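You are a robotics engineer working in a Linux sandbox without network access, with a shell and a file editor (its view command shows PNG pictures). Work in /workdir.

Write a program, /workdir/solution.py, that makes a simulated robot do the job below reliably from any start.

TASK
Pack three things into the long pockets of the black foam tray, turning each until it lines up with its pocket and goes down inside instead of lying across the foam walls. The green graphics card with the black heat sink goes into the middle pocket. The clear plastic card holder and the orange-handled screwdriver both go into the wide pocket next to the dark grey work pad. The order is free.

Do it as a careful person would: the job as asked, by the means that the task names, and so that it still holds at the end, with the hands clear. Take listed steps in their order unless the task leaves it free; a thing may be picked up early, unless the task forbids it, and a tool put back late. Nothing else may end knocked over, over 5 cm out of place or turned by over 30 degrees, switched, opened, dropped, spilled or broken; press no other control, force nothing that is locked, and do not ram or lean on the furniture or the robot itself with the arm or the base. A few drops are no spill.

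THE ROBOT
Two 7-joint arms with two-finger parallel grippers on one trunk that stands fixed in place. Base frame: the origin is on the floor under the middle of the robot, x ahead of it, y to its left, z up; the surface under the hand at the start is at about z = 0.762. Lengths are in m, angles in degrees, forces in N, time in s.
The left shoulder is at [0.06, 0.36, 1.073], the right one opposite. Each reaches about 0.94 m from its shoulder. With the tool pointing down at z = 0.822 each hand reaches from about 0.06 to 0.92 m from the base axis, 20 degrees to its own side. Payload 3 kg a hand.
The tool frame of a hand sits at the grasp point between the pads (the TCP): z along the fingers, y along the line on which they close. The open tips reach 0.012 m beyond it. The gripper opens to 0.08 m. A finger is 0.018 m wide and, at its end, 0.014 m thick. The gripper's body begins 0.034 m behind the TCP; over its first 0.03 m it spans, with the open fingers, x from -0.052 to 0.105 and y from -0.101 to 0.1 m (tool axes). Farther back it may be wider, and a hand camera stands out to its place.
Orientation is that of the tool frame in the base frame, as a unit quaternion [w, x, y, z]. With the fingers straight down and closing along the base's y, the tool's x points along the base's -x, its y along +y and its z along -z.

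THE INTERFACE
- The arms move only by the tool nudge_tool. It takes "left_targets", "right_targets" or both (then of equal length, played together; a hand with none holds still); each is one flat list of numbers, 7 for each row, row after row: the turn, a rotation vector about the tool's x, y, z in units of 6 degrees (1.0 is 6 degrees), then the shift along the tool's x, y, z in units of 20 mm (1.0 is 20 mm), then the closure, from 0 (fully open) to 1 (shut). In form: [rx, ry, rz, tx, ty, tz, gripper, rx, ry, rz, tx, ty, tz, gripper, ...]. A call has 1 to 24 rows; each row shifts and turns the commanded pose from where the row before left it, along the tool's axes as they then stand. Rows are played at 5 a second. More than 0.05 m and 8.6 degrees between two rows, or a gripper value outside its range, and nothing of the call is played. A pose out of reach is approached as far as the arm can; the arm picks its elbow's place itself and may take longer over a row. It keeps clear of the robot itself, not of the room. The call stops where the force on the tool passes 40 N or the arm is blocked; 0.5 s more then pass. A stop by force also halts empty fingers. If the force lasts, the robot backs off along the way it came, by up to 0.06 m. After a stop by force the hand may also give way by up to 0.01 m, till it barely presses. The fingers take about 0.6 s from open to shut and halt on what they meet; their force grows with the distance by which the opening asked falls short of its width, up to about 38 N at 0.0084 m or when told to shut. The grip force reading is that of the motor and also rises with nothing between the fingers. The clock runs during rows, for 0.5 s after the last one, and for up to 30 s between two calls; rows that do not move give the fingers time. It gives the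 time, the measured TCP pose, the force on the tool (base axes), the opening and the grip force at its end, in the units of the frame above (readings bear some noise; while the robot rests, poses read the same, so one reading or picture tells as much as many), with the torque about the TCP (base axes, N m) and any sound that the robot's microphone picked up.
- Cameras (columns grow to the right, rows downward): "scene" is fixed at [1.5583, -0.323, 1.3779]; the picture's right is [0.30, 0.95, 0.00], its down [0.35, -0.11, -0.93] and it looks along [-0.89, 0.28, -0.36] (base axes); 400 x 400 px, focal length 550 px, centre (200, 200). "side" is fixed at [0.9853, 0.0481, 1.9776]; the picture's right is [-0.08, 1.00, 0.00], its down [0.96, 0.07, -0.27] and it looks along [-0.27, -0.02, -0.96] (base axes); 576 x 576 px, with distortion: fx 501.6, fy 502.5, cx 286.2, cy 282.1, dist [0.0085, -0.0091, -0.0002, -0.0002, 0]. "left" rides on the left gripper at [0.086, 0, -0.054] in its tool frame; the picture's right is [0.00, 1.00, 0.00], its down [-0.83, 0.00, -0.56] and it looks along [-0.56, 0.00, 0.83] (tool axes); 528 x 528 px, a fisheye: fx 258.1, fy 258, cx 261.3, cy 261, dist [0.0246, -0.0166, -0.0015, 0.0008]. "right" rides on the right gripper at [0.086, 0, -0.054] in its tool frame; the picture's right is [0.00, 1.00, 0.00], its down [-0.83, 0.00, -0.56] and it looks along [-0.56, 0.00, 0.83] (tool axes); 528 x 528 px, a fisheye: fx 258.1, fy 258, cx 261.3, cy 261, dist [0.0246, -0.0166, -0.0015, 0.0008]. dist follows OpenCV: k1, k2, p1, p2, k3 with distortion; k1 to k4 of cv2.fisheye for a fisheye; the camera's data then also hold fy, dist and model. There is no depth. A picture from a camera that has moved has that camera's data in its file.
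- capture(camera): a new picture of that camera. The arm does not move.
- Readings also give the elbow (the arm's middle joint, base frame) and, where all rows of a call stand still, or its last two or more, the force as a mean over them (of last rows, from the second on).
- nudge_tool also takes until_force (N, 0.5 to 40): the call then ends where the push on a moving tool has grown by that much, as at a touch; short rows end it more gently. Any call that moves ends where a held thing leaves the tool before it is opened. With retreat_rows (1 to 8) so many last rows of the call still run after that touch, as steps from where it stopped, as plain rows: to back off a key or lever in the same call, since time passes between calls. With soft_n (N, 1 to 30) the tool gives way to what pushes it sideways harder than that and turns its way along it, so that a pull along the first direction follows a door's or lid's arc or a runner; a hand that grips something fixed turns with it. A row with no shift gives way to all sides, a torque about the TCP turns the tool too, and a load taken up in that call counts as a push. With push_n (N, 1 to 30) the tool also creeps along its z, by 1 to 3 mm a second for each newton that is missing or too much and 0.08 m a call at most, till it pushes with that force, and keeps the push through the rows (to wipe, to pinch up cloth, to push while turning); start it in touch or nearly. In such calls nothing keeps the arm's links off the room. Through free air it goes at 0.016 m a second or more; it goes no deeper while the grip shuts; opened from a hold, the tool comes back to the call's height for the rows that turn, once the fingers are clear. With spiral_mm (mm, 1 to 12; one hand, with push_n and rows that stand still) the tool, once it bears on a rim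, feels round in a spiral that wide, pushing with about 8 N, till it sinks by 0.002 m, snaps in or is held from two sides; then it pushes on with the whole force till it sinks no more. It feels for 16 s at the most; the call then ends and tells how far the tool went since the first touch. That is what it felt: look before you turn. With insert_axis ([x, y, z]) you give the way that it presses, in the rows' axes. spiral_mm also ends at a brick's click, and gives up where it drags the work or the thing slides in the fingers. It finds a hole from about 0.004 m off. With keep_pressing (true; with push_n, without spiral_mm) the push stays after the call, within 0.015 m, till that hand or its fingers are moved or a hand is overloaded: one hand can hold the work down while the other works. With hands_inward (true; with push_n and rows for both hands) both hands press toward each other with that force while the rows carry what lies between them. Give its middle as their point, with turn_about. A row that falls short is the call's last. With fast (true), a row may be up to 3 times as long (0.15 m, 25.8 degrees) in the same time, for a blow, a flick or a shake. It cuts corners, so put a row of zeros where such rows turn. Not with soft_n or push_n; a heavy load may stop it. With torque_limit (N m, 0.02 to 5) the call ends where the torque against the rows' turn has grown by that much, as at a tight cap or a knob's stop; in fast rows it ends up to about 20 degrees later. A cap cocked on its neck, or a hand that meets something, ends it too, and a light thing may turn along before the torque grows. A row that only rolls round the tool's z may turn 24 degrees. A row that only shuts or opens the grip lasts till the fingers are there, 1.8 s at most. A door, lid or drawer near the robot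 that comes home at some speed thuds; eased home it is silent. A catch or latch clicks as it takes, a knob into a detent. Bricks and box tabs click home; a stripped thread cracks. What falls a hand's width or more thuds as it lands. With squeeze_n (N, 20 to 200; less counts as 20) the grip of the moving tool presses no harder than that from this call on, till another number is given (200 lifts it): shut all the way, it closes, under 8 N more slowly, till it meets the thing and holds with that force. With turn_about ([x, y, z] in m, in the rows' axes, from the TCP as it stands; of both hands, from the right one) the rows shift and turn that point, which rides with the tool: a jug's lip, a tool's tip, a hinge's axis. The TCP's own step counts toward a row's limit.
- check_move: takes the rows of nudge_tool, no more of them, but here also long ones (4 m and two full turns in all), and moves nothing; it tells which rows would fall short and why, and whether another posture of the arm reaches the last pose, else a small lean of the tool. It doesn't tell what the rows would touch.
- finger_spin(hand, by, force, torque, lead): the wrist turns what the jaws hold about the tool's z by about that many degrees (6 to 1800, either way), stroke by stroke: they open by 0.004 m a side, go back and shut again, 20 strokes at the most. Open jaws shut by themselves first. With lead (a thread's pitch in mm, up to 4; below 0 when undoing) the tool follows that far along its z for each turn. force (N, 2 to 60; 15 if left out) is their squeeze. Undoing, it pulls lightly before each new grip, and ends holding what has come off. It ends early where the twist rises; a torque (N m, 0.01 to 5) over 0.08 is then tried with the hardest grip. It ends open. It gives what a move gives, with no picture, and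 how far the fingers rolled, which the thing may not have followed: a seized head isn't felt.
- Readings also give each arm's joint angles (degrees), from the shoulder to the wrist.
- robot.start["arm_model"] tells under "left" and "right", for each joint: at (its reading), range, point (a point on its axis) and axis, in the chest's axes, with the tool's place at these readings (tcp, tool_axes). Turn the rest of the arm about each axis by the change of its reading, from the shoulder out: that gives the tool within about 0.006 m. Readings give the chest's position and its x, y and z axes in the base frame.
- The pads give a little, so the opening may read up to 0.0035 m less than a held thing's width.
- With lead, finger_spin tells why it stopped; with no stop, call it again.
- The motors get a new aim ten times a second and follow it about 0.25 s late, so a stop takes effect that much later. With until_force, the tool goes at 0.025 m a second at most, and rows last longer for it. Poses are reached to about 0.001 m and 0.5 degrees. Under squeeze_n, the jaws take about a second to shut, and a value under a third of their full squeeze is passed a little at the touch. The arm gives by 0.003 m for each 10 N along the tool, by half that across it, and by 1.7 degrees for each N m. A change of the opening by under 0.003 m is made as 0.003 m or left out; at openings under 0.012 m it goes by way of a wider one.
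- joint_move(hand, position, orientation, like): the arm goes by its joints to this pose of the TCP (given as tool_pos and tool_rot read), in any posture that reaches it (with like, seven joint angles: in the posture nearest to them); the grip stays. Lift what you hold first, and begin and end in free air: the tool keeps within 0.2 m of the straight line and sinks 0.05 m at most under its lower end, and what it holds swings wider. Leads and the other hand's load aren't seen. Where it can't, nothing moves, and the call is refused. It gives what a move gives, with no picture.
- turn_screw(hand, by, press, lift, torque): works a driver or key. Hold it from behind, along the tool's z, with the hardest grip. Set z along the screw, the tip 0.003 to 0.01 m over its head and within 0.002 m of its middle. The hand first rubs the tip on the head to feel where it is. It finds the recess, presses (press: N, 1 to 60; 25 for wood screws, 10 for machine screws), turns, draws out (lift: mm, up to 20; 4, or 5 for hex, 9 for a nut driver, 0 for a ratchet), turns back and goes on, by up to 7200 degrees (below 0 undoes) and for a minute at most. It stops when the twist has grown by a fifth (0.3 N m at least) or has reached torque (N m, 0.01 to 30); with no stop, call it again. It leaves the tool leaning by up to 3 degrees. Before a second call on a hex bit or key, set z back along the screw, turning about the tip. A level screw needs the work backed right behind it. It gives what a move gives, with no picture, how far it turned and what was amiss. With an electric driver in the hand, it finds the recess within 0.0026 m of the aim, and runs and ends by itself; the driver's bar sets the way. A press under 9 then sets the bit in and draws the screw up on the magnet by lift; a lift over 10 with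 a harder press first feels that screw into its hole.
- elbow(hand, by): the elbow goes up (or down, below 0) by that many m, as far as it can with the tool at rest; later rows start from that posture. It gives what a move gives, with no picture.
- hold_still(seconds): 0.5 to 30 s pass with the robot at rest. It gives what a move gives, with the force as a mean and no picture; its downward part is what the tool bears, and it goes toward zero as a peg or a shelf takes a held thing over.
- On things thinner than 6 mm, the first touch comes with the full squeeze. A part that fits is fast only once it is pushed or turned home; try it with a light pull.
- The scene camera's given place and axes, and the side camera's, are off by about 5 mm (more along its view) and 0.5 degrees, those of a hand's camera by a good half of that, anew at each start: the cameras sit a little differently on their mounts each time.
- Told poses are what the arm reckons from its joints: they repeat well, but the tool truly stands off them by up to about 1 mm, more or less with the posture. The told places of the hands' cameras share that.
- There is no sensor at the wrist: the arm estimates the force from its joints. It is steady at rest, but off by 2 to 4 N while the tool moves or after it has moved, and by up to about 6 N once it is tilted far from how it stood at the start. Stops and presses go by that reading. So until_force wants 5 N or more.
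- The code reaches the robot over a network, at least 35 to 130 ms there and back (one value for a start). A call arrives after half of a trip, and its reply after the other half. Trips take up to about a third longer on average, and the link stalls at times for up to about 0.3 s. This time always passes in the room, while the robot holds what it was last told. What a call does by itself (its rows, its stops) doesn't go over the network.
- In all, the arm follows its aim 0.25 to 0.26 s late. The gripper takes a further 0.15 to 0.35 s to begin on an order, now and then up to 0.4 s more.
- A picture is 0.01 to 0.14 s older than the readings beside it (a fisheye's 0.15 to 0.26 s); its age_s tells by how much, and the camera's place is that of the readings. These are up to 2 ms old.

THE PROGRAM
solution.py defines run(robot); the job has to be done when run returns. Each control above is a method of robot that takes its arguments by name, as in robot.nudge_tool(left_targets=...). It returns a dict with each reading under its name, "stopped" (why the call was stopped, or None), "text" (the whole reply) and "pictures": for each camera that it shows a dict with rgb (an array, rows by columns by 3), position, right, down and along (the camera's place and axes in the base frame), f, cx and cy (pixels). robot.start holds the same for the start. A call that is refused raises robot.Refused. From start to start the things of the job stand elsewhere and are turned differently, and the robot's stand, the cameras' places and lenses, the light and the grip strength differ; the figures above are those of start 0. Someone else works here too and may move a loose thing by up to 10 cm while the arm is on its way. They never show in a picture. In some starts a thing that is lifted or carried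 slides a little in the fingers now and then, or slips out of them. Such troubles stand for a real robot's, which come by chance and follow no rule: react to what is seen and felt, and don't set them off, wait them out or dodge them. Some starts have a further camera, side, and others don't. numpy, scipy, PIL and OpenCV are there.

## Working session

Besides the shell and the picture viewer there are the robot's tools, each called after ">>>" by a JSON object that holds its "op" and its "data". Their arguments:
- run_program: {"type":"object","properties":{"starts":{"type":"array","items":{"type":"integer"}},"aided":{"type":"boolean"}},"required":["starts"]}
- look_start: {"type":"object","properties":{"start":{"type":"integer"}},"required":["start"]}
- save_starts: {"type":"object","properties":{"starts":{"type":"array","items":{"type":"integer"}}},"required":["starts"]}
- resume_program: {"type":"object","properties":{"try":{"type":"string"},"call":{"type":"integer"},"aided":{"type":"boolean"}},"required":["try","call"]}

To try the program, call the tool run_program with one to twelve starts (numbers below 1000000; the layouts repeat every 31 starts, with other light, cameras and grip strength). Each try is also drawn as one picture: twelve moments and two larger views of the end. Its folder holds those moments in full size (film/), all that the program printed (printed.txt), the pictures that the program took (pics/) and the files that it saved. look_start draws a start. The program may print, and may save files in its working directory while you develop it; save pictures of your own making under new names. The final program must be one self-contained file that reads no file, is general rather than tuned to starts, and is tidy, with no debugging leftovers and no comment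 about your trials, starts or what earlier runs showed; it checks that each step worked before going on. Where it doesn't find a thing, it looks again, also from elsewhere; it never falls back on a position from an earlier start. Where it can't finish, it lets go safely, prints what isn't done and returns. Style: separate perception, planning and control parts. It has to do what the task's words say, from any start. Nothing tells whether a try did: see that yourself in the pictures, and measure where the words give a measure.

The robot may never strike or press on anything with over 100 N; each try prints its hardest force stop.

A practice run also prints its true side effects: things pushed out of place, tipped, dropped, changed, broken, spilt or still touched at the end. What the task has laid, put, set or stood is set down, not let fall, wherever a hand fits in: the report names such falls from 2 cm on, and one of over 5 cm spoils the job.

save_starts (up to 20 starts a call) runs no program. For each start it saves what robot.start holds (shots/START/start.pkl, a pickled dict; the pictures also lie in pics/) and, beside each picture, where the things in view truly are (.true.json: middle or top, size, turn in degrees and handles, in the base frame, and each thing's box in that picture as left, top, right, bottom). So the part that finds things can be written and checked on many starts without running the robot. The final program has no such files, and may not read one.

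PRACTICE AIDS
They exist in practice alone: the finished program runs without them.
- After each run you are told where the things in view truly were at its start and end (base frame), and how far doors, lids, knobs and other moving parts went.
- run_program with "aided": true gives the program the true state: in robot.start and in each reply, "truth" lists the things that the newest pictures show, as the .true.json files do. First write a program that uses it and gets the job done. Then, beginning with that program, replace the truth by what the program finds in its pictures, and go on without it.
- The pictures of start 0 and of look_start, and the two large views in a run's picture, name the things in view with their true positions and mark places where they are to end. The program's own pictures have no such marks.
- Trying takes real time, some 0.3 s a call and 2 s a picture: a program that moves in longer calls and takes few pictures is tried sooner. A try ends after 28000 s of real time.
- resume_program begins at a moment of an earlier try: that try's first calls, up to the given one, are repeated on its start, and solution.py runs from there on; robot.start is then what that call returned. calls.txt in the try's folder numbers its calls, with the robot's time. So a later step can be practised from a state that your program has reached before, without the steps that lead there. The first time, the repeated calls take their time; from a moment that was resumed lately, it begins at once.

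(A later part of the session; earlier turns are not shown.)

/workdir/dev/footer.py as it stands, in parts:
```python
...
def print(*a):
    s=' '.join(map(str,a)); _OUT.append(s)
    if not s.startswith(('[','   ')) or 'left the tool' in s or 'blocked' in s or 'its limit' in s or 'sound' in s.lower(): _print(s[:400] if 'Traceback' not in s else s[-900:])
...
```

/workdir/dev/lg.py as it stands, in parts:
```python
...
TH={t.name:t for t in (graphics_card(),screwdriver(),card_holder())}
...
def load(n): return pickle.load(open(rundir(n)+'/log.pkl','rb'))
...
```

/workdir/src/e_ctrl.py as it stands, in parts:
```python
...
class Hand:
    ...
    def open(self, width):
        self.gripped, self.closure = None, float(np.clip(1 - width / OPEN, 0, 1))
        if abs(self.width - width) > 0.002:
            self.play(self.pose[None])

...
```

```bash
cd /workdir/dev; cat > v4.py <<'E'
from lg import *
rows=pickle.load(open('rows.pkl','rb'))
for n,th in TH.items():
    R=[w for w in rows if w['n']==n]
    best={}
    for w in R:
        if w['d']<.012 and w['sc']>best.get((w['r'],w['i']),{'sc':0})['sc']: best[w['r'],w['i']]=w
    f=lambda w:f"{w['r']}:{w['i']} {w['sc']:.2f} r{w['rng']:.2f} {(w['p'][:3,3]*1000).round().astype(int).tolist()}"
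    print(n); print('  F',*[f(w) for w in sorted([w for w in R if w['d']>.06],key=lambda w:-w['sc'])[:14]],sep=' | ')
    print('  T',*[f(w) for w in sorted(best.values(),key=lambda w:w['sc'])[:10]],sep=' | ')
E
python v4.py
```

```text
graphics card
  F | 8.4:14 0.48 r0.37 [34, 5, 867] | 8.9:20 0.47 r0.33 [311, 20, 856] | 8.9:25 0.46 r0.34 [312, 21, 856] | 8.9:25 0.46 r0.34 [312, 21, 856] | 8.9:19 0.46 r0.34 [312, 21, 856] | 8.9:26 0.46 r0.34 [312, 21, 856] | 8.9:28 0.45 r0.34 [312, 20, 856] | 8.11:23 0.45 r0.26 [138, 17, 856] | 8.9:18 0.44 r0.33 [310, 20, 856] | 8.6:23 0.44 r0.30 [29, -34, 856] | 7.3:18 0.44 r0.27 [140, 22, 854] | 8.9:23 0.44 r0.34 [312, 20, 856] | 8.11:24 0.44 r0.22 [66, 16, 856] | 8.6:24 0.44 r0.40 [374, 14, 862]
  T | 7.5:11 0.32 r0.26 [80, -150, 777] | 8.11:12 0.36 r0.26 [86, -150, 777] | 8.12:8 0.36 r0.28 [82, -153, 777] | 7.2:10 0.40 r0.28 [87, -151, 777] | 8.4:18 0.49 r0.23 [80, -144, 777] | 8.11:25 0.49 r0.28 [86, -146, 777] | 7.5:5 0.50 r0.29 [81, -138, 777] | 8.4:1 0.50 r0.15 [-211, 103, 762] | 8.8:1 0.51 r0.14 [-212, 104, 762] | 7.2:4 0.51 r0.19 [92, -143, 779]
screwdriver
  F | 7.7:13 0.63 r0.34 [234, 17, 794] | 8.4:6 0.60 r0.39 [101, 131, 873] | 8.9:5 0.59 r0.30 [79, 107, 891] | 8.0:0 0.57 r0.27 [78, 134, 873] | 8.10:0 0.54 r0.30 [76, 136, 873] | 8.4:0 0.53 r0.30 [79, 136, 873] | 7.5:0 0.52 r0.29 [77, 134, 873] | 7.7:13 0.52 r0.35 [238, 16, 793] | 8.0:0 0.51 r0.28 [105, 133, 873] | 8.12:0 0.51 r0.30 [76, 134, 873] | 7.2:0 0.51 r0.30 [80, 139, 873] | 7.3:0 0.51 r0.30 [79, 134, 873] | 8.6:0 0.51 r0.30 [78, 135, 873] | 7.7:0 0.50 r0.30 [80, 139, 873]
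  T | 8.9:5 0.39 r0.31 [109, 125, 873] | 8.6:24 0.41 r0.27 [75, -12, 793] | 7.5:5 0.42 r0.33 [106, 139, 873] | 8.12:15 0.46 r0.23 [71, -11, 793] | 8.10:8 0.48 r0.19 [89, 4, 793] | 7.2:17 0.49 r0.23 [74, -2, 793] | 7.3:17 0.52 r0.26 [85, 31, 793] | 8.12:16 0.53 r0.27 [68, -14, 798] | 8.0:8 0.54 r0.21 [108, -8, 793] | 8.6:5 0.54 r0.33 [108, 130, 873]
card holder
  F | 8.9:29 0.64 r0.50 [491, -198, 864] | 8.9:19 0.63 r0.50 [493, -196, 863] | 8.9:27 0.63 r0.51 [494, -201, 863] | 8.9:25 0.63 r0.51 [493, -200, 863] | 8.9:26 0.62 r0.51 [494, -198, 863] | 8.9:18 0.62 r0.50 [493, -199, 858] | 8.9:20 0.62 r0.50 [493, -197, 863] | 8.9:18 0.61 r0.50 [495, -199, 858] | 8.9:24 0.61 r0.51 [493, -198, 864] | 8.9:22 0.59 r0.51 [495, -202, 862] | 8.9:28 0.58 r0.51 [494, -198, 860] | 8.9:22 0.58 r0.52 [513, -199, 861] | 8.9:27 0.57 r0.57 [560, -214, 859] | 8.9:26 0.56 r0.58 [568, -213, 857]
  T | 8.10:12 0.44 r0.22 [-143, 199, 762] | 8.6:13 0.47 r0.21 [-241, 215, 762] | 8.8:5 0.52 r0.20 [-254, 251, 762] | 7.5:7 0.53 r0.68 [-179, 286, 762] | 8.8:1 0.57 r0.21 [-254, 253, 762] | 7.2:14 0.58 r0.18 [-225, 117, 762] | 8.8:3 0.59 r0.21 [-255, 253, 762] | 8.0:1 0.60 r0.24 [-161, 277, 762] | 8.0:9 0.62 r0.18 [-161, 283, 763] | 7.5:1 0.64 r0.23 [-189, 288, 762]
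```

>>> {"op": "run_program", "data": {"starts": [6,11,8,14,17,21], "aided": true}}

```text
start 6: the program ran to its end; ended at 227 s after 92 calls; force stops 0; side effects: none; picture: runs/009_start6/film.png
truly, at the start (base frame, m): graphics card middle [0.654, 0.128, 0.77], turned -135.0 degrees; foam tray cable pocket top [0.816, -0.388, 0.777], turned -135.0 degrees; cross screwdriver middle [0.94, -0.128, 0.871], turned -47.0 degrees; foam tray screw pocket top [0.918, -0.286, 0.777], turned -135.0 degrees; clear card holder middle [0.783, 0.268, 0.784], turned 148.0 degrees; side panel middle [0.67, -0.429, 0.935], turned 45.0 degrees; wide drive power plug middle [0.713, -0.306, 0.78], turned 52.0 degrees; drive power cable middle [0.765, -0.354, 0.779]; data plug middle [0.779, -0.294, 0.78], turned 50.0 degrees; narrow supply plug middle [0.817, -0.363, 0.78], turned -46.0 degrees
truly, at the end (base frame, m): graphics card middle [0.684, -0.263, 0.788], turned 137.0 degrees; foam tray cable pocket top [0.816, -0.388, 0.777], turned -135.0 degrees; cross screwdriver middle [0.842, -0.2, 0.788], turned -46.0 degrees; foam tray screw pocket top [0.918, -0.286, 0.777], turned -135.0 degrees; clear card holder middle [0.886, -0.251, 0.809], turned -136.0 degrees; side panel middle [0.67, -0.429, 0.935], turned 45.0 degrees
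truly, parts that move: fan rotor turns from 0 (shut) to 360 (open) degrees: -0 at the start, -0 to -0 on the way, -0 at the end; processor fan rotor turns from 0 (shut) to 360 (open) degrees: -0 at the start, -0 to -0 on the way, -0 at the end; power supply fan rotor turns from 0 (shut) to 360 (open) degrees: 0 at the start, 0 to 0 on the way, 0 at the end
Trouble with the card holder: the arm would touch something.
All three things are packed.
time 227.0 calls 92 cpu 38

start 11: the program ran to its end; ended at 264 s after 107 calls; force stops 0; side effects: none; picture: runs/009_start11/film.png
truly, at the start (base frame, m): graphics card middle [0.618, 0.092, 0.77], turned -135.0 degrees; foam tray cable pocket top [0.781, -0.423, 0.777], turned -135.0 degrees; cross screwdriver middle [0.904, -0.164, 0.871], turned -47.0 degrees; foam tray screw pocket top [0.883, -0.322, 0.777], turned -135.0 degrees; clear card holder middle [0.727, 0.283, 0.784], turned 132.0 degrees; side panel middle [0.634, -0.464, 0.935], turned 45.0 degrees; wide drive power plug middle [0.678, -0.341, 0.78], turned 52.0 degrees; data plug middle [0.744, -0.33, 0.78], turned 50.0 degrees; drive power cable middle [0.73, -0.389, 0.779]; narrow supply plug middle [0.782, -0.398, 0.78], turned -46.0 degrees; data plug middle [0.81, -0.436, 0.78], turned -10.0 degrees; data cable middle [0.817, -0.441, 0.779]
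truly, at the end (base frame, m): graphics card middle [0.648, -0.297, 0.788], turned 136.0 degrees; foam tray cable pocket top [0.781, -0.423, 0.777], turned -135.0 degrees; cross screwdriver middle [0.817, -0.209, 0.793], turned -39.0 degrees; foam tray screw pocket top [0.883, -0.322, 0.777], turned -135.0 degrees; clear card holder middle [0.816, -0.254, 0.806], turned 45.0 degrees; side panel middle [0.634, -0.464, 0.935], turned 45.0 degrees
truly, parts that move: fan rotor turns from 0 (shut) to 360 (open) degrees: -0 at the start, -0 to -0 on the way, -0 at the end; processor fan rotor turns from 0 (shut) to 360 (open) degrees: -0 at the start, -0 to -0 on the way, -0 at the end; power supply fan rotor turns from 0 (shut) to 360 (open) degrees: 0 at the start, 0 to 0 on the way, 0 at the end
Trouble with the graphics card: the arm would touch something.
   stop c77: in row 11 (right hand): the held thing left the tool; the commanded pose F [-0.8, 0.7, -1.0] w 0.0 z 0.843
Trouble with the card holder: it has left the fingers.
All three things are packed.
time 264.1 calls 107 cpu 46

start 8: the program ran to its end; ended at 346 s after 142 calls; force stops 0; side effects: none; picture: runs/009_start8/film.png
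truly, at the start (base frame, m): graphics card middle [0.618, 0.092, 0.77], turned -135.0 degrees; foam tray cable pocket top [0.781, -0.423, 0.777], turned -135.0 degrees; cross screwdriver middle [0.904, -0.164, 0.871], turned -47.0 degrees; foam tray screw pocket top [0.883, -0.322, 0.777], turned -135.0 degrees; clear card holder middle [0.696, 0.228, 0.784], turned -13.0 degrees; side panel middle [0.634, -0.464, 0.935], turned 45.0 degrees; card slot cover middle [0.93, -0.017, 0.921], turned -132.0 degrees
truly, at the end (base frame, m): graphics card middle [0.646, -0.297, 0.788], turned 136.0 degrees; foam tray cable pocket top [0.781, -0.423, 0.777], turned -135.0 degrees; cross screwdriver middle [0.808, -0.216, 0.788], turned -34.0 degrees; foam tray screw pocket top [0.883, -0.322, 0.777], turned -135.0 degrees; clear card holder middle [0.838, -0.279, 0.804], turned 49.0 degrees; side panel middle [0.634, -0.464, 0.935], turned 45.0 degrees
truly, parts that move: fan rotor turns from 0 (shut) to 360 (open) degrees: -0 at the start, -0 to -0 on the way, -0 at the end; processor fan rotor turns from 0 (shut) to 360 (open) degrees: -0 at the start, -0 to -0 on the way, -0 at the end; power supply fan rotor turns from 0 (shut) to 360 (open) degrees: 0 at the start, 0 to 0 on the way, 0 at the end
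Trouble with the graphics card: the arm would touch something.
   stop c92: in row 9 (left hand): the held thing left the tool; the commanded pose i F [-0.3, -1.2, -0.8] w 0.0 z 0.8323
Trouble with the card holder: it has left the fingers.
Trouble with the card holder: the arm would touch something.
All three things are packed.
time 346.0 calls 142 cpu 62

start 14: the program ran to its end; ended at 179 s after 71 calls; force stops 1, the hardest at 40 N; side effects: none; picture: runs/009_start14/film.png
truly, at the start (base frame, m): graphics card middle [0.583, 0.057, 0.77], turned -135.0 degrees; foam tray cable pocket top [0.746, -0.458, 0.777], turned -135.0 degrees; cross screwdriver middle [0.869, -0.199, 0.871], turned -47.0 degrees; foam tray screw pocket top [0.847, -0.357, 0.777], turned -135.0 degrees; clear card holder middle [0.705, 0.16, 0.784], turned -75.0 degrees; side panel middle [0.599, -0.499, 0.935], turned 45.0 degrees; wide drive power plug middle [0.643, -0.377, 0.78], turned 52.0 degrees; card slot cover middle [0.894, -0.052, 0.921], turned -132.0 degrees; data plug middle [0.708, -0.365, 0.78], turned 50.0 degrees; drive power cable middle [0.694, -0.425, 0.779]; narrow supply plug middle [0.746, -0.433, 0.78], turned -46.0 degrees; data plug middle [0.774, -0.471, 0.78], turned -10.0 degrees
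truly, at the end (base frame, m): graphics card middle [0.612, -0.33, 0.788], turned 136.0 degrees; foam tray cable pocket top [0.746, -0.458, 0.777], turned -135.0 degrees; cross screwdriver middle [0.728, -0.285, 0.788], turned -50.0 degrees; foam tray screw pocket top [0.847, -0.357, 0.777], turned -135.0 degrees; clear card holder middle [0.813, -0.317, 0.804], turned -137.0 degrees; side panel middle [0.599, -0.499, 0.935], turned 45.0 degrees
truly, parts that move: fan rotor turns from 0 (shut) to 360 (open) degrees: -0 at the start, -0 to -0 on the way, -0 at the end; processor fan rotor turns from 0 (shut) to 360 (open) degrees: -0 at the start, -0 to -0 on the way, -0 at the end; power supply fan rotor turns from 0 (shut) to 360 (open) degrees: 0 at the start, 0 to 0 on the way, 0 at the end
Trouble with the graphics card: the arm would touch something.
   stop c21: in row 24 (right hand): the force on the tool passed its limit at 40 N ( F [-2.3, 0.2, 1.8] w 0.0454 z 0.8206
All three things are packed.
time 178.8 calls 71 cpu 33

start 17: the program ran to its end; ended at 232 s after 95 calls; force stops 2, the hardest at 40 N; side effects: none; picture: runs/009_start17/film.png
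truly, at the start (base frame, m): graphics card middle [0.583, 0.057, 0.77], turned -135.0 degrees; foam tray cable pocket top [0.746, -0.458, 0.777], turned -135.0 degrees; cross screwdriver middle [0.869, -0.199, 0.871], turned -47.0 degrees; foam tray screw pocket top [0.847, -0.357, 0.777], turned -135.0 degrees; clear card holder middle [0.779, 0.163, 0.784], turned 105.0 degrees; side panel middle [0.599, -0.499, 0.935], turned 45.0 degrees; wide drive power plug middle [0.643, -0.377, 0.78], turned 52.0 degrees; data plug middle [0.708, -0.365, 0.78], turned 50.0 degrees; drive power cable middle [0.694, -0.425, 0.779]; narrow supply plug middle [0.746, -0.433, 0.78], turned -46.0 degrees; data plug middle [0.774, -0.471, 0.78], turned -10.0 degrees; data cable middle [0.782, -0.476, 0.779]; fan lead middle [0.844, -0.313, 0.778]
truly, at the end (base frame, m): graphics card middle [0.614, -0.328, 0.788], turned 137.0 degrees; foam tray cable pocket top [0.746, -0.458, 0.777], turned -135.0 degrees; cross screwdriver middle [0.779, -0.251, 0.794], turned -45.0 degrees; foam tray screw pocket top [0.847, -0.357, 0.777], turned -135.0 degrees; clear card holder middle [0.814, -0.322, 0.803], turned 47.0 degrees; side panel middle [0.599, -0.499, 0.935], turned 45.0 degrees
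truly, parts that move: fan rotor turns from 0 (shut) to 360 (open) degrees: -0 at the start, -0 to -0 on the way, -0 at the end; processor fan rotor turns from 0 (shut) to 360 (open) degrees: -0 at the start, -0 to -0 on the way, -0 at the end; power supply fan rotor turns from 0 (shut) to 360 (open) degrees: 0 at the start, 0 to 0 on the way, 0 at the end
Trouble with the graphics card: the arm would touch something.
   stop c22: in row 24 (right hand): the force on the tool passed its limit at 40 N ( F [-1.8, -0.1, 0.1] w 0.0458 z 0.8224
   stop c23: in row 3 (right hand): the force on the tool passed its limit at 40 N (t F [0.7, -1.5, -1.1] w 0.0458 z 0.8225
All three things are packed.
time 232.0 calls 95 cpu 43

start 21: the program ran to its end; ended at 203 s after 81 calls; force stops 0; side effects: none; picture: runs/009_start21/film.png
truly, at the start (base frame, m): graphics card middle [0.583, 0.057, 0.77], turned -135.0 degrees; foam tray cable pocket top [0.746, -0.459, 0.777], turned -135.0 degrees; cross screwdriver middle [0.869, -0.199, 0.871], turned -47.0 degrees; foam tray screw pocket top [0.847, -0.357, 0.777], turned -135.0 degrees; clear card holder middle [0.705, 0.09, 0.784], turned -122.0 degrees; side panel middle [0.599, -0.499, 0.935], turned 45.0 degrees; wide drive power plug middle [0.643, -0.377, 0.78], turned 52.0 degrees; drive power cable middle [0.694, -0.425, 0.779]; data plug middle [0.708, -0.365, 0.78], turned 50.0 degrees; narrow supply plug middle [0.746, -0.433, 0.78], turned -46.0 degrees; data plug middle [0.774, -0.472, 0.78], turned -10.0 degrees; card slot cover middle [0.894, -0.052, 0.921], turned -132.0 degrees; data cable middle [0.782, -0.477, 0.779]
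truly, at the end (base frame, m): graphics card middle [0.615, -0.33, 0.788], turned 136.0 degrees; foam tray cable pocket top [0.746, -0.459, 0.777], turned -135.0 degrees; cross screwdriver middle [0.746, -0.264, 0.788], turned 126.0 degrees; foam tray screw pocket top [0.847, -0.357, 0.777], turned -135.0 degrees; clear card holder middle [0.702, -0.221, 0.813], turned -141.0 degrees; side panel middle [0.599, -0.499, 0.935], turned 45.0 degrees
truly, parts that move: fan rotor turns from 0 (shut) to 360 (open) degrees: -0 at the start, -0 to -0 on the way, -0 at the end; processor fan rotor turns from 0 (shut) to 360 (open) degrees: -0 at the start, -0 to -0 on the way, -0 at the end; power supply fan rotor turns from 0 (shut) to 360 (open) degrees: 0 at the start, 0 to 0 on the way, 0 at the end; drive cage flap turns from 0 (shut) to 95 (open) degrees: -0 at the start, -0 to -0 on the way, -0 at the end
Trouble with the graphics card: the arm would touch something.
Trouble with the screwdriver: no hand can take it as it lies.
All three things are packed.
time 202.7 calls 81 cpu 40
```

```bash
cd /workdir/runs; for s in 6 11 8 14 17 21; do echo == $s; grep -h "elbow\|Trouble" 009_start$s/trace.txt | cut -c1-220; done; sed -n 5,22p 009_start14/trace.txt | cut -c1-200;  grep -B8 -A6 "left the tool" 009_start8/trace.txt 009_start11/trace.txt -h | cut -c1-200
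```

```text
== 6
[12s] elbow left pred [6.0, -54.0, -17.0, 148.0, -14.0, 85.0, -3.0] real [6.0, -54.0, -17.0, 148.0, -14.0, 85.0, -3.0] sw 25 -> [-0.0, -53.0, -13.0, 148.0, -10.0, 84.0, -7.0] sw 18 dt 1.1 moved 0.6
[49s] elbow right pred [-30.0, 36.0, 45.0, 100.0, -12.0, 67.0, -120.0] real [-32.0, 37.0, 48.0, 100.0, -15.0, 68.0, -118.0] sw 27 -> [8.0, 27.0, 0.0, 100.0, 13.0, 67.0, -136.0] sw 0 dt 1.8 moved 0.3
[85s] elbow right pred [42.0, 59.0, -24.0, 62.0, -26.0, 43.0, -88.0] real [41.0, 59.0, -24.0, 62.0, -26.0, 42.0, -88.0] sw 20 -> [36.0, 58.0, -14.0, 61.0, -37.0, 45.0, -84.0] sw 12 dt 1.2 moved 0.4
[163s] elbow left pred [4.0, -54.0, -16.0, 148.0, -13.0, 84.0, -4.0] real [4.0, -54.0, -16.0, 149.0, -13.0, 84.0, -4.0] sw 23 -> [-2.0, -53.0, -12.0, 149.0, -10.0, 83.0, -7.0] sw 17 dt 1.0 moved 0.5
[169s] elbow right pred [27.0, 57.0, 23.0, 66.0, -31.0, 61.0, 91.0] real [28.0, 56.0, 21.0, 67.0, -29.0, 60.0, 89.0] sw 17 -> [33.0, 55.0, 13.0, 67.0, -22.0, 58.0, 87.0] sw 11 dt 1.0 moved 0.5
[189s] elbow right pred [-4.0, 55.0, 24.0, 62.0, -27.0, 58.0, -24.0] real [-3.0, 55.0, 21.0, 62.0, -25.0, 57.0, -24.0] sw 17 -> [1.0, 54.0, 15.0, 63.0, -19.0, 56.0, -27.0] sw 12 dt 1.0 moved 0.4
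Trouble with the card holder: the arm would touch something.
== 11
[13s] elbow left pred [0.0, -53.0, -13.0, 148.0, -10.0, 84.0, -7.0] real [-0.0, -53.0, -13.0, 148.0, -10.0, 84.0, -7.0] sw 18 -> [-10.0, -52.0, -6.0, 149.0, -5.0, 83.0, -13.0] sw 8 dt 1.1 moved 0.2
[48s] elbow right pred [-27.0, 24.0, 36.0, 112.0, -2.0, 59.0, -128.0] real [-28.0, 24.0, 37.0, 112.0, -3.0, 60.0, -127.0] sw 15 -> [-17.0, 22.0, 26.0, 112.0, 3.0, 60.0, -131.0] sw 9 dt 1.2 moved 1.0
Trouble with the graphics card: the arm would touch something.
[94s] elbow right pred [19.0, 54.0, 16.0, 66.0, -63.0, 63.0, -77.0] real [19.0, 53.0, 15.0, 66.0, -62.0, 62.0, -78.0] sw 12 -> [20.0, 53.0, 15.0, 66.0, -62.0, 62.0, -78.0] sw 12 dt 0.9 moved 0.3
[100s] elbow right pred [17.0, 54.0, 18.0, 64.0, -56.0, 62.0, -77.0] real [16.0, 54.0, 18.0, 65.0, -56.0, 61.0, -77.0] sw 14 -> [23.0, 52.0, 6.0, 66.0, -46.0, 57.0, -80.0] sw 5 dt 1.2 moved 0.9
[143s] elbow right pred [-34.0, -55.0, 15.0, 149.0, 12.0, 85.0, -27.0] real [-33.0, -55.0, 14.0, 149.0, 12.0, 85.0, -26.0] sw 21 -> [-27.0, -54.0, 10.0, 150.0, 8.0, 84.0, -22.0] sw 16 dt 1.0 moved 0.2
[188s] elbow right pred [22.0, 61.0, 36.0, 65.0, -35.0, 64.0, -67.0] real [23.0, 60.0, 34.0, 65.0, -32.0, 64.0, -68.0] sw 29 -> [33.0, 56.0, 16.0, 66.0, -16.0, 60.0, -75.0] sw 14 dt 1.3 moved 0.5
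[192s] elbow right pred [33.0, 56.0, 17.0, 66.0, -16.0, 61.0, -74.0] real [33.0, 56.0, 16.0, 65.0, -16.0, 61.0, -75.0] sw 14 -> [33.0, 56.0, 16.0, 65.0, -16.0, 60.0, -75.0] sw 14 dt 0.9 moved 0.1
Trouble with the card holder: it has left the fingers.
[205s] elbow right pred [33.0, 42.0, 19.0, 69.0, -13.0, 71.0, -68.0] real [33.0, 42.0, 19.0, 69.0, -13.0, 71.0, -68.0] sw 13 -> [33.0, 42.0, 19.0, 69.0, -13.0, 71.0, -68.0] sw 13 dt 0.9 moved 0.2
[263s] elbow right pred [-31.0, -55.0, 13.0, 149.0, 11.0, 85.0, -25.0] real [-30.0, -54.0, 12.0, 149.0, 10.0, 85.0, -24.0] sw 18 -> [-20.0, -53.0, 5.0, 149.0, 4.0, 84.0, -18.0] sw 8 dt 1.1 moved 0.4
== 8
[14s] elbow left pred [-5.0, -52.0, -10.0, 149.0, -8.0, 83.0, -10.0] real [-5.0, -52.0, -9.0, 149.0, -7.0, 83.0, -10.0] sw 13 -> [-5.0, -52.0, -9.0, 149.0, -7.0, 83.0, -10.0] sw 13 dt 0.9 moved 0.2
[48s] elbow right pred [-36.0, 27.0, 46.0, 112.0, -9.0, 60.0, -123.0] real [-35.0, 27.0, 45.0, 112.0, -8.0, 60.0, -124.0] sw 19 -> [-30.0, 25.0, 40.0, 112.0, -5.0, 59.0, -126.0] sw 16 dt 1.1 moved 0.1
[56s] elbow right pred [-30.0, 23.0, 40.0, 114.0, -8.0, 58.0, -122.0] real [-28.0, 23.0, 38.0, 114.0, -7.0, 57.0, -123.0] sw 14 -> [-18.0, 20.0, 27.0, 114.0, -1.0, 57.0, -126.0] sw 9 dt 1.2 moved 0.3
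Trouble with the graphics card: the arm would touch something.
[97s] elbow right pred [22.0, 57.0, 16.0, 62.0, -69.0, 70.0, -71.0] real [22.0, 58.0, 15.0, 61.0, -69.0, 69.0, -72.0] sw 13 -> [22.0, 58.0, 15.0, 61.0, -69.0, 69.0, -72.0] sw 13 dt 0.9 moved 0.2
[107s] elbow right pred [5.0, 58.0, 31.0, 58.0, -40.0, 63.0, -102.0] real [5.0, 58.0, 32.0, 57.0, -41.0, 64.0, -102.0] sw 27 -> [7.0, 57.0, 28.0, 58.0, -37.0, 63.0, -103.0] sw 23 dt 1.1 moved 0.3
[116s] elbow right pred [6.0, 57.0, 28.0, 58.0, -37.0, 63.0, -104.0] real [7.0, 57.0, 27.0, 58.0, -36.0, 63.0, -104.0] sw 23 -> [12.0, 55.0, 18.0, 58.0, -27.0, 61.0, -107.0] sw 14 dt 1.1 moved 0.4
[162s] elbow right pred [-36.0, -56.0, 16.0, 149.0, 13.0, 85.0, -27.0] real [-34.0, -56.0, 15.0, 149.0, 12.0, 85.0, -26.0] sw 23 -> [-28.0, -54.0, 11.0, 150.0, 9.0, 85.0, -23.0] sw 17 dt 1.0 moved 0.1
[205s] elbow right pred [22.0, 67.0, 40.0, 55.0, -39.0, 69.0, 91.0] real [23.0, 66.0, 37.0, 54.0, -36.0, 69.0, 90.0] sw 33 -> [31.0, 62.0, 20.0, 55.0, -20.0, 66.0, 85.0] sw 18 dt 1.3 moved 0.4
Trouble with the card holder: it has left the fingers.
[283s] elbow right pred [30.0, 63.0, 20.0, 54.0, -19.0, 66.0, 82.0] real [30.0, 63.0, 18.0, 53.0, -17.0, 66.0, 81.0] sw 16 -> [30.0, 63.0, 18.0, 54.0, -17.0, 66.0, 81.0] sw 16 dt 0.9 moved 0.5
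[303s] elbow right pred [-10.0, 54.0, 25.0, 63.0, -27.0, 58.0, -28.0] real [-10.0, 55.0, 26.0, 62.0, -28.0, 59.0, -28.0] sw 21 -> [-6.0, 53.0, 18.0, 63.0, -20.0, 57.0, -31.0] sw 14 dt 1.1 moved 0.2
[306s] elbow right pred [-7.0, 52.0, 19.0, 65.0, -20.0, 55.0, -31.0] real [-7.0, 52.0, 19.0, 65.0, -20.0, 55.0, -31.0] sw 15 -> [-7.0, 52.0, 19.0, 65.0, -20.0, 55.0, -31.0] sw 15 dt 0.9 moved 0.3
Trouble with the card holder: the arm would touch something.
== 14
[14s] elbow left pred [3.0, -53.0, -15.0, 148.0, -12.0, 84.0, -5.0] real [2.0, -53.0, -14.0, 148.0, -11.0, 84.0, -6.0] sw 21 -> [-4.0, -52.0, -10.0, 148.0, -8.0, 83.0, -9.0] sw 15 dt 1.1 moved 0.3
Trouble with the graphics card: the arm would touch something.
[92s] elbow right pred [11.0, 44.0, 19.0, 82.0, -58.0, 57.0, -78.0] real [11.0, 44.0, 20.0, 82.0, -60.0, 57.0, -78.0] sw 14 -> [19.0, 42.0, 8.0, 83.0, -51.0, 53.0, -80.0] sw 5 dt 1.2 moved 0.5
[131s] elbow right pred [24.0, 62.0, 23.0, 57.0, -15.0, 61.0, -63.0] real [24.0, 63.0, 23.0, 56.0, -15.0, 61.0, -63.0] sw 20 -> [31.0, 61.0, 10.0, 57.0, -2.0, 60.0, -68.0] sw 9 dt 1.2 moved 0.6
[177s] elbow right pred [22.0, -59.0, -23.0, 149.0, -19.0, 88.0, 10.0] real [23.0, -59.0, -24.0, 148.0, -20.0, 88.0, 10.0] sw 38 -> [-1.0, -54.0, -9.0, 149.0, -6.0, 84.0, -5.0] sw 13 dt 1.5 moved 0.2
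== 17
[13s] elbow left pred [8.0, -54.0, -18.0, 148.0, -15.0, 85.0, -2.0] real [7.0, -54.0, -18.0, 148.0, -14.0, 85.0, -2.0] sw 26 -> [1.0, -53.0, -14.0, 148.0, -11.0, 84.0, -6.0] sw 20 dt 1.0 moved 0.4
Trouble with the graphics card: the arm would touch something.
[89s] elbow right pred [10.0, 44.0, 20.0, 80.0, -48.0, 56.0, -87.0] real [10.0, 44.0, 19.0, 80.0, -48.0, 56.0, -87.0] sw 13 -> [17.0, 43.0, 9.0, 80.0, -40.0, 53.0, -90.0] sw 6 dt 1.1 moved 0.9
[136s] elbow right pred [-38.0, -56.0, 17.0, 149.0, 14.0, 86.0, -29.0] real [-37.0, -55.0, 17.0, 149.0, 14.0, 86.0, -29.0] sw 25 -> [-31.0, -54.0, 13.0, 149.0, 10.0, 84.0, -25.0] sw 19 dt 1.0 moved 0.1
[174s] elbow left pred [5.0, -54.0, -16.0, 148.0, -13.0, 85.0, -4.0] real [4.0, -53.0, -16.0, 148.0, -13.0, 84.0, -4.0] sw 23 -> [-2.0, -52.0, -12.0, 148.0, -9.0, 84.0, -8.0] sw 17 dt 0.9 moved 0.8
[180s] elbow right pred [14.0, 59.0, 34.0, 68.0, -32.0, 63.0, -56.0] real [16.0, 58.0, 30.0, 68.0, -29.0, 62.0, -58.0] sw 25 -> [28.0, 54.0, 10.0, 69.0, -10.0, 59.0, -66.0] sw 8 dt 1.3 moved 0.9
[231s] elbow right pred [19.0, -58.0, -22.0, 149.0, -18.0, 87.0, 8.0] real [19.0, -58.0, -22.0, 149.0, -18.0, 87.0, 8.0] sw 34 -> [7.0, -55.0, -14.0, 149.0, -11.0, 85.0, -0.0] sw 21 dt 1.1 moved 0.2
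== 21
[13s] elbow left pred [6.0, -54.0, -17.0, 148.0, -14.0, 85.0, -3.0] real [6.0, -54.0, -17.0, 148.0, -14.0, 85.0, -3.0] sw 24 -> [-1.0, -53.0, -12.0, 148.0, -10.0, 84.0, -7.0] sw 18 dt 1.0 moved 0.2
Trouble with the graphics card: the arm would touch something.
Trouble with the screwdriver: no hand can take it as it lies.
[90s] elbow right pred [-10.0, 43.0, 23.0, 65.0, -4.0, 66.0, -52.0] real [-11.0, 44.0, 25.0, 64.0, -6.0, 66.0, -51.0] sw 18 -> [-1.0, 42.0, 8.0, 64.0, 7.0, 66.0, -57.0] sw 6 dt 1.3 moved 0.6
[202s] elbow right pred [-37.0, -56.0, 17.0, 149.0, 14.0, 86.0, -28.0] real [-36.0, -56.0, 16.0, 150.0, 14.0, 85.0, -28.0] sw 25 -> [-30.0, -55.0, 12.0, 150.0, 10.0, 84.0, -24.0] sw 19 dt 1.0 moved 0.2
[14s] elbow left pred [3.0, -53.0, -15.0, 148.0, -12.0, 84.0, -5.0] real [2.0, -53.0, -14.0, 148.0, -11.0, 84.0, -6.0] sw 21 -> [-4.0, -52.0, -10.0, 148.0, -8.0, 83.0, -9.0] sw 15 dt 1.1 moved 0.3
[18s c4] look: #0 right tool [115.9, -83.2, 988.2] ypr[14.9, 0.0, -0.1] q [4.0, 17.0, 1.0, 108.0, -1.0, 54.0, 36.0] (0.0)
[18s c4] tray_offset: [1.0, 0.4, 0.0] ypr[-0.1, 0.0, 0.0] sc 0.64 (0.1)
[18s c4] plan_transfer: right cost 3.6 grasp [45.0, -3.0, 18.0] ypr[0.0, 8.0, 0.0] open 0.062 spot None (2.0)
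[24s c7] look: #1 right tool [-157.9, 98.9, 839.9] ypr[-0.2, 8.2, 0.2] q [26.0, 39.0, 8.0, 98.0, 4.0, 46.0, 74.0] (0.0)
[24s c7] sight: graphics card True [-210.5, 104.5, 762.0] ypr[0.2, 0.0, 0.0] [0.55, 0.55, 0.54, 0.29, 0.56, 0.29, 0.55, 0.55, 0.55, 0.55] (0.5)
[24s c7] plan_transfer: right cost 2.1 grasp [45.0, -3.0, 18.0] ypr[0.0, 8.0, 0.0] open 0.062 spot None (0.1)
[30s c9] creep: short 1.0 F [0.8, 0.6, -0.8] (0.0)
[32s c10] grip: True w 0.0456 (0.0)
[35s c12] look: #2 right tool [-157.5, 101.9, 838.7] ypr[0.3, 8.1, -0.2] q [26.0, 40.0, 7.0, 96.0, 4.0, 46.0, 74.0] (0.0)
[35s c12] check_held: graphics card change [0.7, 1.0, 1.0] ypr[0.0, -0.8, 0.0] [0.63, 0.61, 0.6] w 0.0456 (0.2)
[47s c17] look: #3 right tool [40.4, -143.2, 925.0] ypr[-179.3, -5.7, -0.3] q [-14.0, 11.0, 19.0, 128.0, 1.0, 45.0, -131.0] (0.0)
[47s c17] check_held: graphics card change [-0.7, -0.7, 0.3] ypr[0.0, -4.4, 0.0] [0.59, 0.57, 0.5] w 0.0454 (0.2)
[47s c17] tray_offset: None (0.1)
[54s c20] plan_descent: cost 1.3 thing [84.2, -145.5, 795.3] ypr[-178.9, -13.3, -0.1] tool [44.6, -143.0, 824.5] ypr[-178.9, -0.2, -0.1] swing 0 (0.0)
Trouble with the graphics card: the arm would touch something.
   stop c21: in row 24 (right hand): the force on the tool passed its limit at 40 N ( F [-2.3, 0.2, 1.8] w 0.0454 z 0.8206
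   stop c22: in row 2 (right hand): the force on the tool changed by as much as was a F [-0.1, 1.6, -0.8] w 0.0454 z 0.8207
[208s c84] look: #13 right tool [-247.7, 170.7, 856.4] ypr[10.0, 0.0, -0.1] q [31.0, 62.0, 20.0, 55.0, -20.0, 66.0, 85.0] (0.0)
[208s c84] sight: card holder True [-191.9, 244.5, 762.0] ypr[100.6, 0.0, 0.0] [0.42, 0.74, 0.34, 0.22, 0.25, 0.2, 0.75, 0.43, 0.12, 0.15] (0.5)
[208s c84] plan_transfer: left cost 5.9 grasp [-29.0, -8.0, 35.0] ypr[-90.0, 0.0, 0.0] open 0.045 spot [-229.8, 198.4, 762.0] ypr[100.0, 0.0, 0.0] (2.4)
[222s c88] look: #14 left tool [-179.6, 216.7, 855.5] ypr[10.6, 0.1, 0.2] q [11.0, 40.0, 8.0, 92.0, -7.0, 48.0, -13.0] (0.0)
[222s c88] sight: card holder True [-188.2, 246.5, 762.0] ypr[100.3, 0.0, 0.0] [0.86, 0.86, 0.51, 0.34, 0.41, 0.86, 0.86, 0.86, 0.86, 0.86] (0.6)
[222s c88] plan_transfer: left cost 4.4 grasp [-29.0, -8.0, 35.0] ypr[-90.0, 0.0, 0.0] open 0.045 spot [-229.8, 198.4, 762.0] ypr[100.0, 0.0, 0.0] (0.5)
[228s c90] creep: short 0.9 F [-0.7, 1.5, 0.3] (0.0)
[229s c91] grip: True w 0.0192 (0.0)
   stop c92: in row 9 (left hand): the held thing left the tool; the commanded pose i F [-0.3, -1.2, -0.8] w 0.0 z 0.8323
   !! creep: it has left the fingers
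Trouble with the card holder: it has left the fingers.
[238s c97] look: #15 left tool [-153.0, 254.8, 1005.1] ypr[15.0, -0.2, -0.1] q [10.0, 38.0, 8.0, 73.0, -5.0, 69.0, -12.0] (0.0)
[238s c97] sight: card holder True [-187.0, 246.2, 762.0] ypr[100.6, 0.0, 0.0] [0.9, 0.57, 0.9, 0.42, 0.9, 0.44, 0.9, 0.9, 0.9, 0.9] (0.6)
[238s c97] plan_transfer: left cost 5.8 grasp [-29.0, -8.0, 35.0] ypr[-90.0, 0.0, 0.0] open 0.045 spot [-229.8, 198.4, 762.0] ypr[100.0, 0.0, 0.0] (4.4)
[246s c100] look: #16 left tool [-173.6, 219.4, 857.0] ypr[10.4, 0.2, 0.2] q [11.0, 42.0, 8.0, 90.0, -7.0, 49.0, -13.0] (0.0)
--
[176s c67] plan_transfer: right cost 2.1 grasp [-29.0, -8.0, 35.0] ypr[-90.0, 0.0, 0.0] open 0.045 spot None (2.2)
[188s] elbow right pred [22.0, 61.0, 36.0, 65.0, -35.0, 64.0, -67.0] real [23.0, 60.0, 34.0, 65.0, -32.0, 64.0, -68.0] sw 29 -> [33.0, 56.0, 16.0, 66.0, -16.0, 60.0, -75.0] sw 14 dt 1.3 moved 0.5
[190s c72] look: #12 right tool [-265.9, 156.0, 858.3] ypr[170.0, 0.1, -0.1] q [33.0, 56.0, 17.0, 66.0, -16.0, 60.0, -75.0] (0.0)
[190s c72] sight: card holder True [-261.6, 125.3, 762.0] ypr[-100.2, 0.0, 0.0] [0.86, 0.86, 0.38, 0.86, 0.37, 0.32, 0.87, 0.87, 0.86, 0.87] (0.6)
[190s c72] plan_transfer: right cost 0.6 grasp [-29.0, -8.0, 35.0] ypr[-90.0, 0.0, 0.0] open 0.045 spot None (0.2)
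[192s] elbow right pred [33.0, 56.0, 17.0, 66.0, -16.0, 61.0, -74.0] real [33.0, 56.0, 16.0, 65.0, -16.0, 61.0, -75.0] sw 14 -> [33.0, 56.0, 16.0, 65.0, -16.0, 60.0, -75.0] sw 14 dt 0.9 moved 0.1
[197s c75] creep: short 0.3 F [-0.5, 2.1, 1.8] (0.0)
[199s c76] grip: True w 0.0191 (0.0)
   stop c77: in row 11 (right hand): the held thing left the tool; the commanded pose F [-0.8, 0.7, -1.0] w 0.0 z 0.843
   !! creep: it has left the fingers
Trouble with the card holder: it has left the fingers.
[205s] elbow right pred [33.0, 42.0, 19.0, 69.0, -13.0, 71.0, -68.0] real [33.0, 42.0, 19.0, 69.0, -13.0, 71.0, -68.0] sw 13 -> [33.0, 42.0, 19.0, 69.0, -13.0, 71.0, -68.0] sw 13 dt 0.9 moved 0.2
[208s c82] look: #13 right tool [-294.7, 135.2, 1002.0] ypr[165.0, 0.0, -0.0] q [33.0, 42.0, 19.0, 69.0, -13.0, 71.0, -68.0] (0.0)
[208s c82] sight: card holder True [-283.7, 131.1, 762.0] ypr[-100.8, 0.0, 0.0] [0.86, 0.36, 0.46, 0.86, 0.31, 0.39, 0.86, 0.86, 0.86, 0.87] (0.5)
[208s c82] plan_transfer: right cost 2.1 grasp [-29.0, -8.0, 35.0] ypr[-90.0, 0.0, 0.0] open 0.045 spot None (1.9)
```

```bash
cd /workdir; ls; ls runs | tail -20; wc -l src/*.py; cat build.sh; cat dev/footer.py
```

```text
build.sh
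dev
pics
runs
shots
solution.py
src
start0
005_start0
006_start1
007_start2
007_start3
007_start5
007_start7
008_start0
008_start10
008_start11
008_start12
008_start4
008_start6
008_start8
008_start9
009_start11
009_start14
009_start17
009_start21
009_start6
009_start8
   90 src/a_head.py
  283 src/b_shapes.py
  267 src/c_perc.py
  367 src/d_plan.py
  415 src/e_ctrl.py
 1422 total
#!/bin/sh
cd /workdir; cat src/*.py > solution.py; [ "$1" = dev ] && cat dev/footer.py >> solution.py; python -c "import solution" && wc -l solution.py


# ---------------- development only ----------------
import pickle as _pk, time as _tm, traceback as _tb
_LOG=[]; _ST={}; _OUT=[]; _print=print
def print(*a):
    s=' '.join(map(str,a)); _OUT.append(s)
    if not s.startswith(('[','   ')) or 'left the tool' in s or 'blocked' in s or 'its limit' in s or 'sound' in s.lower(): _print(s[:400] if 'Traceback' not in s else s[-900:])
def _d(p): return 'None' if p is None else f"{(p[:3,3]*1000).round(1).tolist()} ypr{Rotation.from_matrix(p[:3,:3]).as_euler('ZYX',degrees=True).round(1).tolist()}"
def _wrap(obj,name,fmt):
    f=obj[name] if isinstance(obj,dict) else getattr(obj,name)
    def g(*a,**k):
        t=_tm.process_time()
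        try: r=f(*a,**k)
        except Trouble as e:
            print(f"   !! {name}: {e}"); raise
        m=fmt(r,*a,**k)
        if m: print(f"[{_ST['r'].get('time_s',0):.0f}s c{_ST['n']}] {name}: {m} ({_tm.process_time()-t:.1f})")
        return r
    if isinstance(obj,dict): obj[name]=g
    else: setattr(obj,name,g)
class _Rob:
    def __init__(s,r): s.r=r; s.start=r.start; s.Refused=r.Refused; _ST['r']=r.start; _ST['n']=0
    def __getattr__(s,n):
        def g(**k):
            r=getattr(s.r,n)(**k); _ST['n']+=1
            if n=='capture': _ST['truth']=r.get('truth')
            else:
                _ST['r']=r
                if r.get('stopped'):
                    h=k.get('hand','left' if 'left_targets' in k else 'right')
                    print(f"   stop c{_ST['n']}: {r['stopped'][8:80]} F {r[h+'_contact_force']} w {r[h+'_width']} z {r[h+'_tool_pos'][2]}")
                snd=[l for l in r.get('text','').split('\n') if 'sound' in l.lower()]
                if snd: print('   ',snd)
            return r
        return g
def _look(v,hand):
    _LOG.append(dict(n=_ST['n'],side=hand.side,picture=v.picture,camera=v.camera,tool=v.tool,width=v.width,frame=hand.arm.frame,truth=_ST.get('truth'),poses={t.name:p for t,p in _ST['p'].poses.items()},gripped=hand.gripped))
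    return f"#{len(_LOG)-1} {hand.side} tool {_d(v.tool@inverse(DOWN))} q {np.degrees(hand.joints).round().tolist()}"
G=globals()
_wrap(Hand,'look',_look)
_wrap(G,'find_tray',lambda r,*a:_d(r)); _wrap(G,'tray_offset',lambda r,v,*d:_d(r)+(f" sc {match(TRAY,[v],r[None],.0012)[0]:.2f}" if r is not None else ''))
_fl=fit_lying; _SC=[]
def fit_lying(*a,**k):
    r=_fl(*a,**k); _SC.append(r); return r
def _sight(r,s,t,v,**k):
    sc=[round(float(x[1]),2) for x in _SC]; _SC.clear()
    if _LOG: _LOG[-1].setdefault('fits',{})[t.name]=(s.poses.get(t),r,max(sc+[0]))
    return f"{t.name} {r} {_d(s.poses.get(t))} {sc}"
_wrap(Packer,'sight',_sight)
_fh=fit_held; _HC=[]
def fit_held(*a,**k):
    r=_fh(*a,**k); _HC.append(round(float(r[1]),2)); return r
def _ch(r,s,h,t,held,v):
    sc=list(_HC); _HC.clear(); _LOG[-1]['held']=(t.name,r); return f"{t.name} change {_d(r@inverse(held))} {sc} w {h.width}"
_wrap(Packer,'check_held',_ch)
_wrap(G,'plan_transfer',lambda r,*a:'None' if r is None else f"{r.side} cost {r.cost:.1f} grasp {_d(r.grasp.pose@inverse(DOWN))} open {r.grasp.opening} spot {_d(r.spot)}")
_wrap(G,'plan_descent',lambda r,t,p,*a:f"cost {p.cost:.1f} thing {_d(p.pose)} tool {_d(p.tool@inverse(DOWN))} swing {None if p.numbers is None else round(p.numbers[5])}")
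_wrap(Hand,'creep',lambda r,h,*a,**k:f"short {r*1000:.1f} F {h.reading('contact_force').tolist()}" if r>0.0015 or k else None)
_re=Hand.raise_elbow; _pr=plan_route
def plan_route(arm,joints,*a):
    r=_pr(arm,joints,*a); q=joints[None]
    if r:
        for way,_ in r:
            for t in way[1:]: q,_=arm.solve(q,t[None],4)
    _ST['pq']=q[0]; return r
def _raise(h):
    q=h.joints; t=_ST['r']['time_s']; p=h.pose; _re(h)
    if abs(h.joints-q).max()>0 or abs(_ST['pq']-q).max()>.15: print(f"[{t:.0f}s] elbow {h.side} pred {np.degrees(_ST['pq']).round().tolist()} real {np.degrees(q).round().tolist()} sw {h.arm.swivel(q):.0f} -> {np.degrees(h.joints).round().tolist()} sw {h.arm.swivel(h.joints):.0f} dt {_ST['r']['time_s']-t:.1f} moved {distance_between(p,h.pose)*1000:.1f}")
Hand.raise_elbow=_raise
_wrap(Hand,'grip',lambda r,h,w:f"{r} w {h.width}")
_run=run; _pi=Packer.__init__
def _init(s,r): _ST['p']=s; _pi(s,r)
Packer.__init__=_init
def run(robot):
    try: _run(_Rob(robot))
    except Exception: print(_tb.format_exc())
    finally:
        print('time',_ST['r'].get('time_s'),'calls',_ST['n'],'cpu',round(_tm.process_time())); _pk.dump(_LOG,open('log.pkl','wb')); open('trace.txt','w').write('\n'.join(_OUT))
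```

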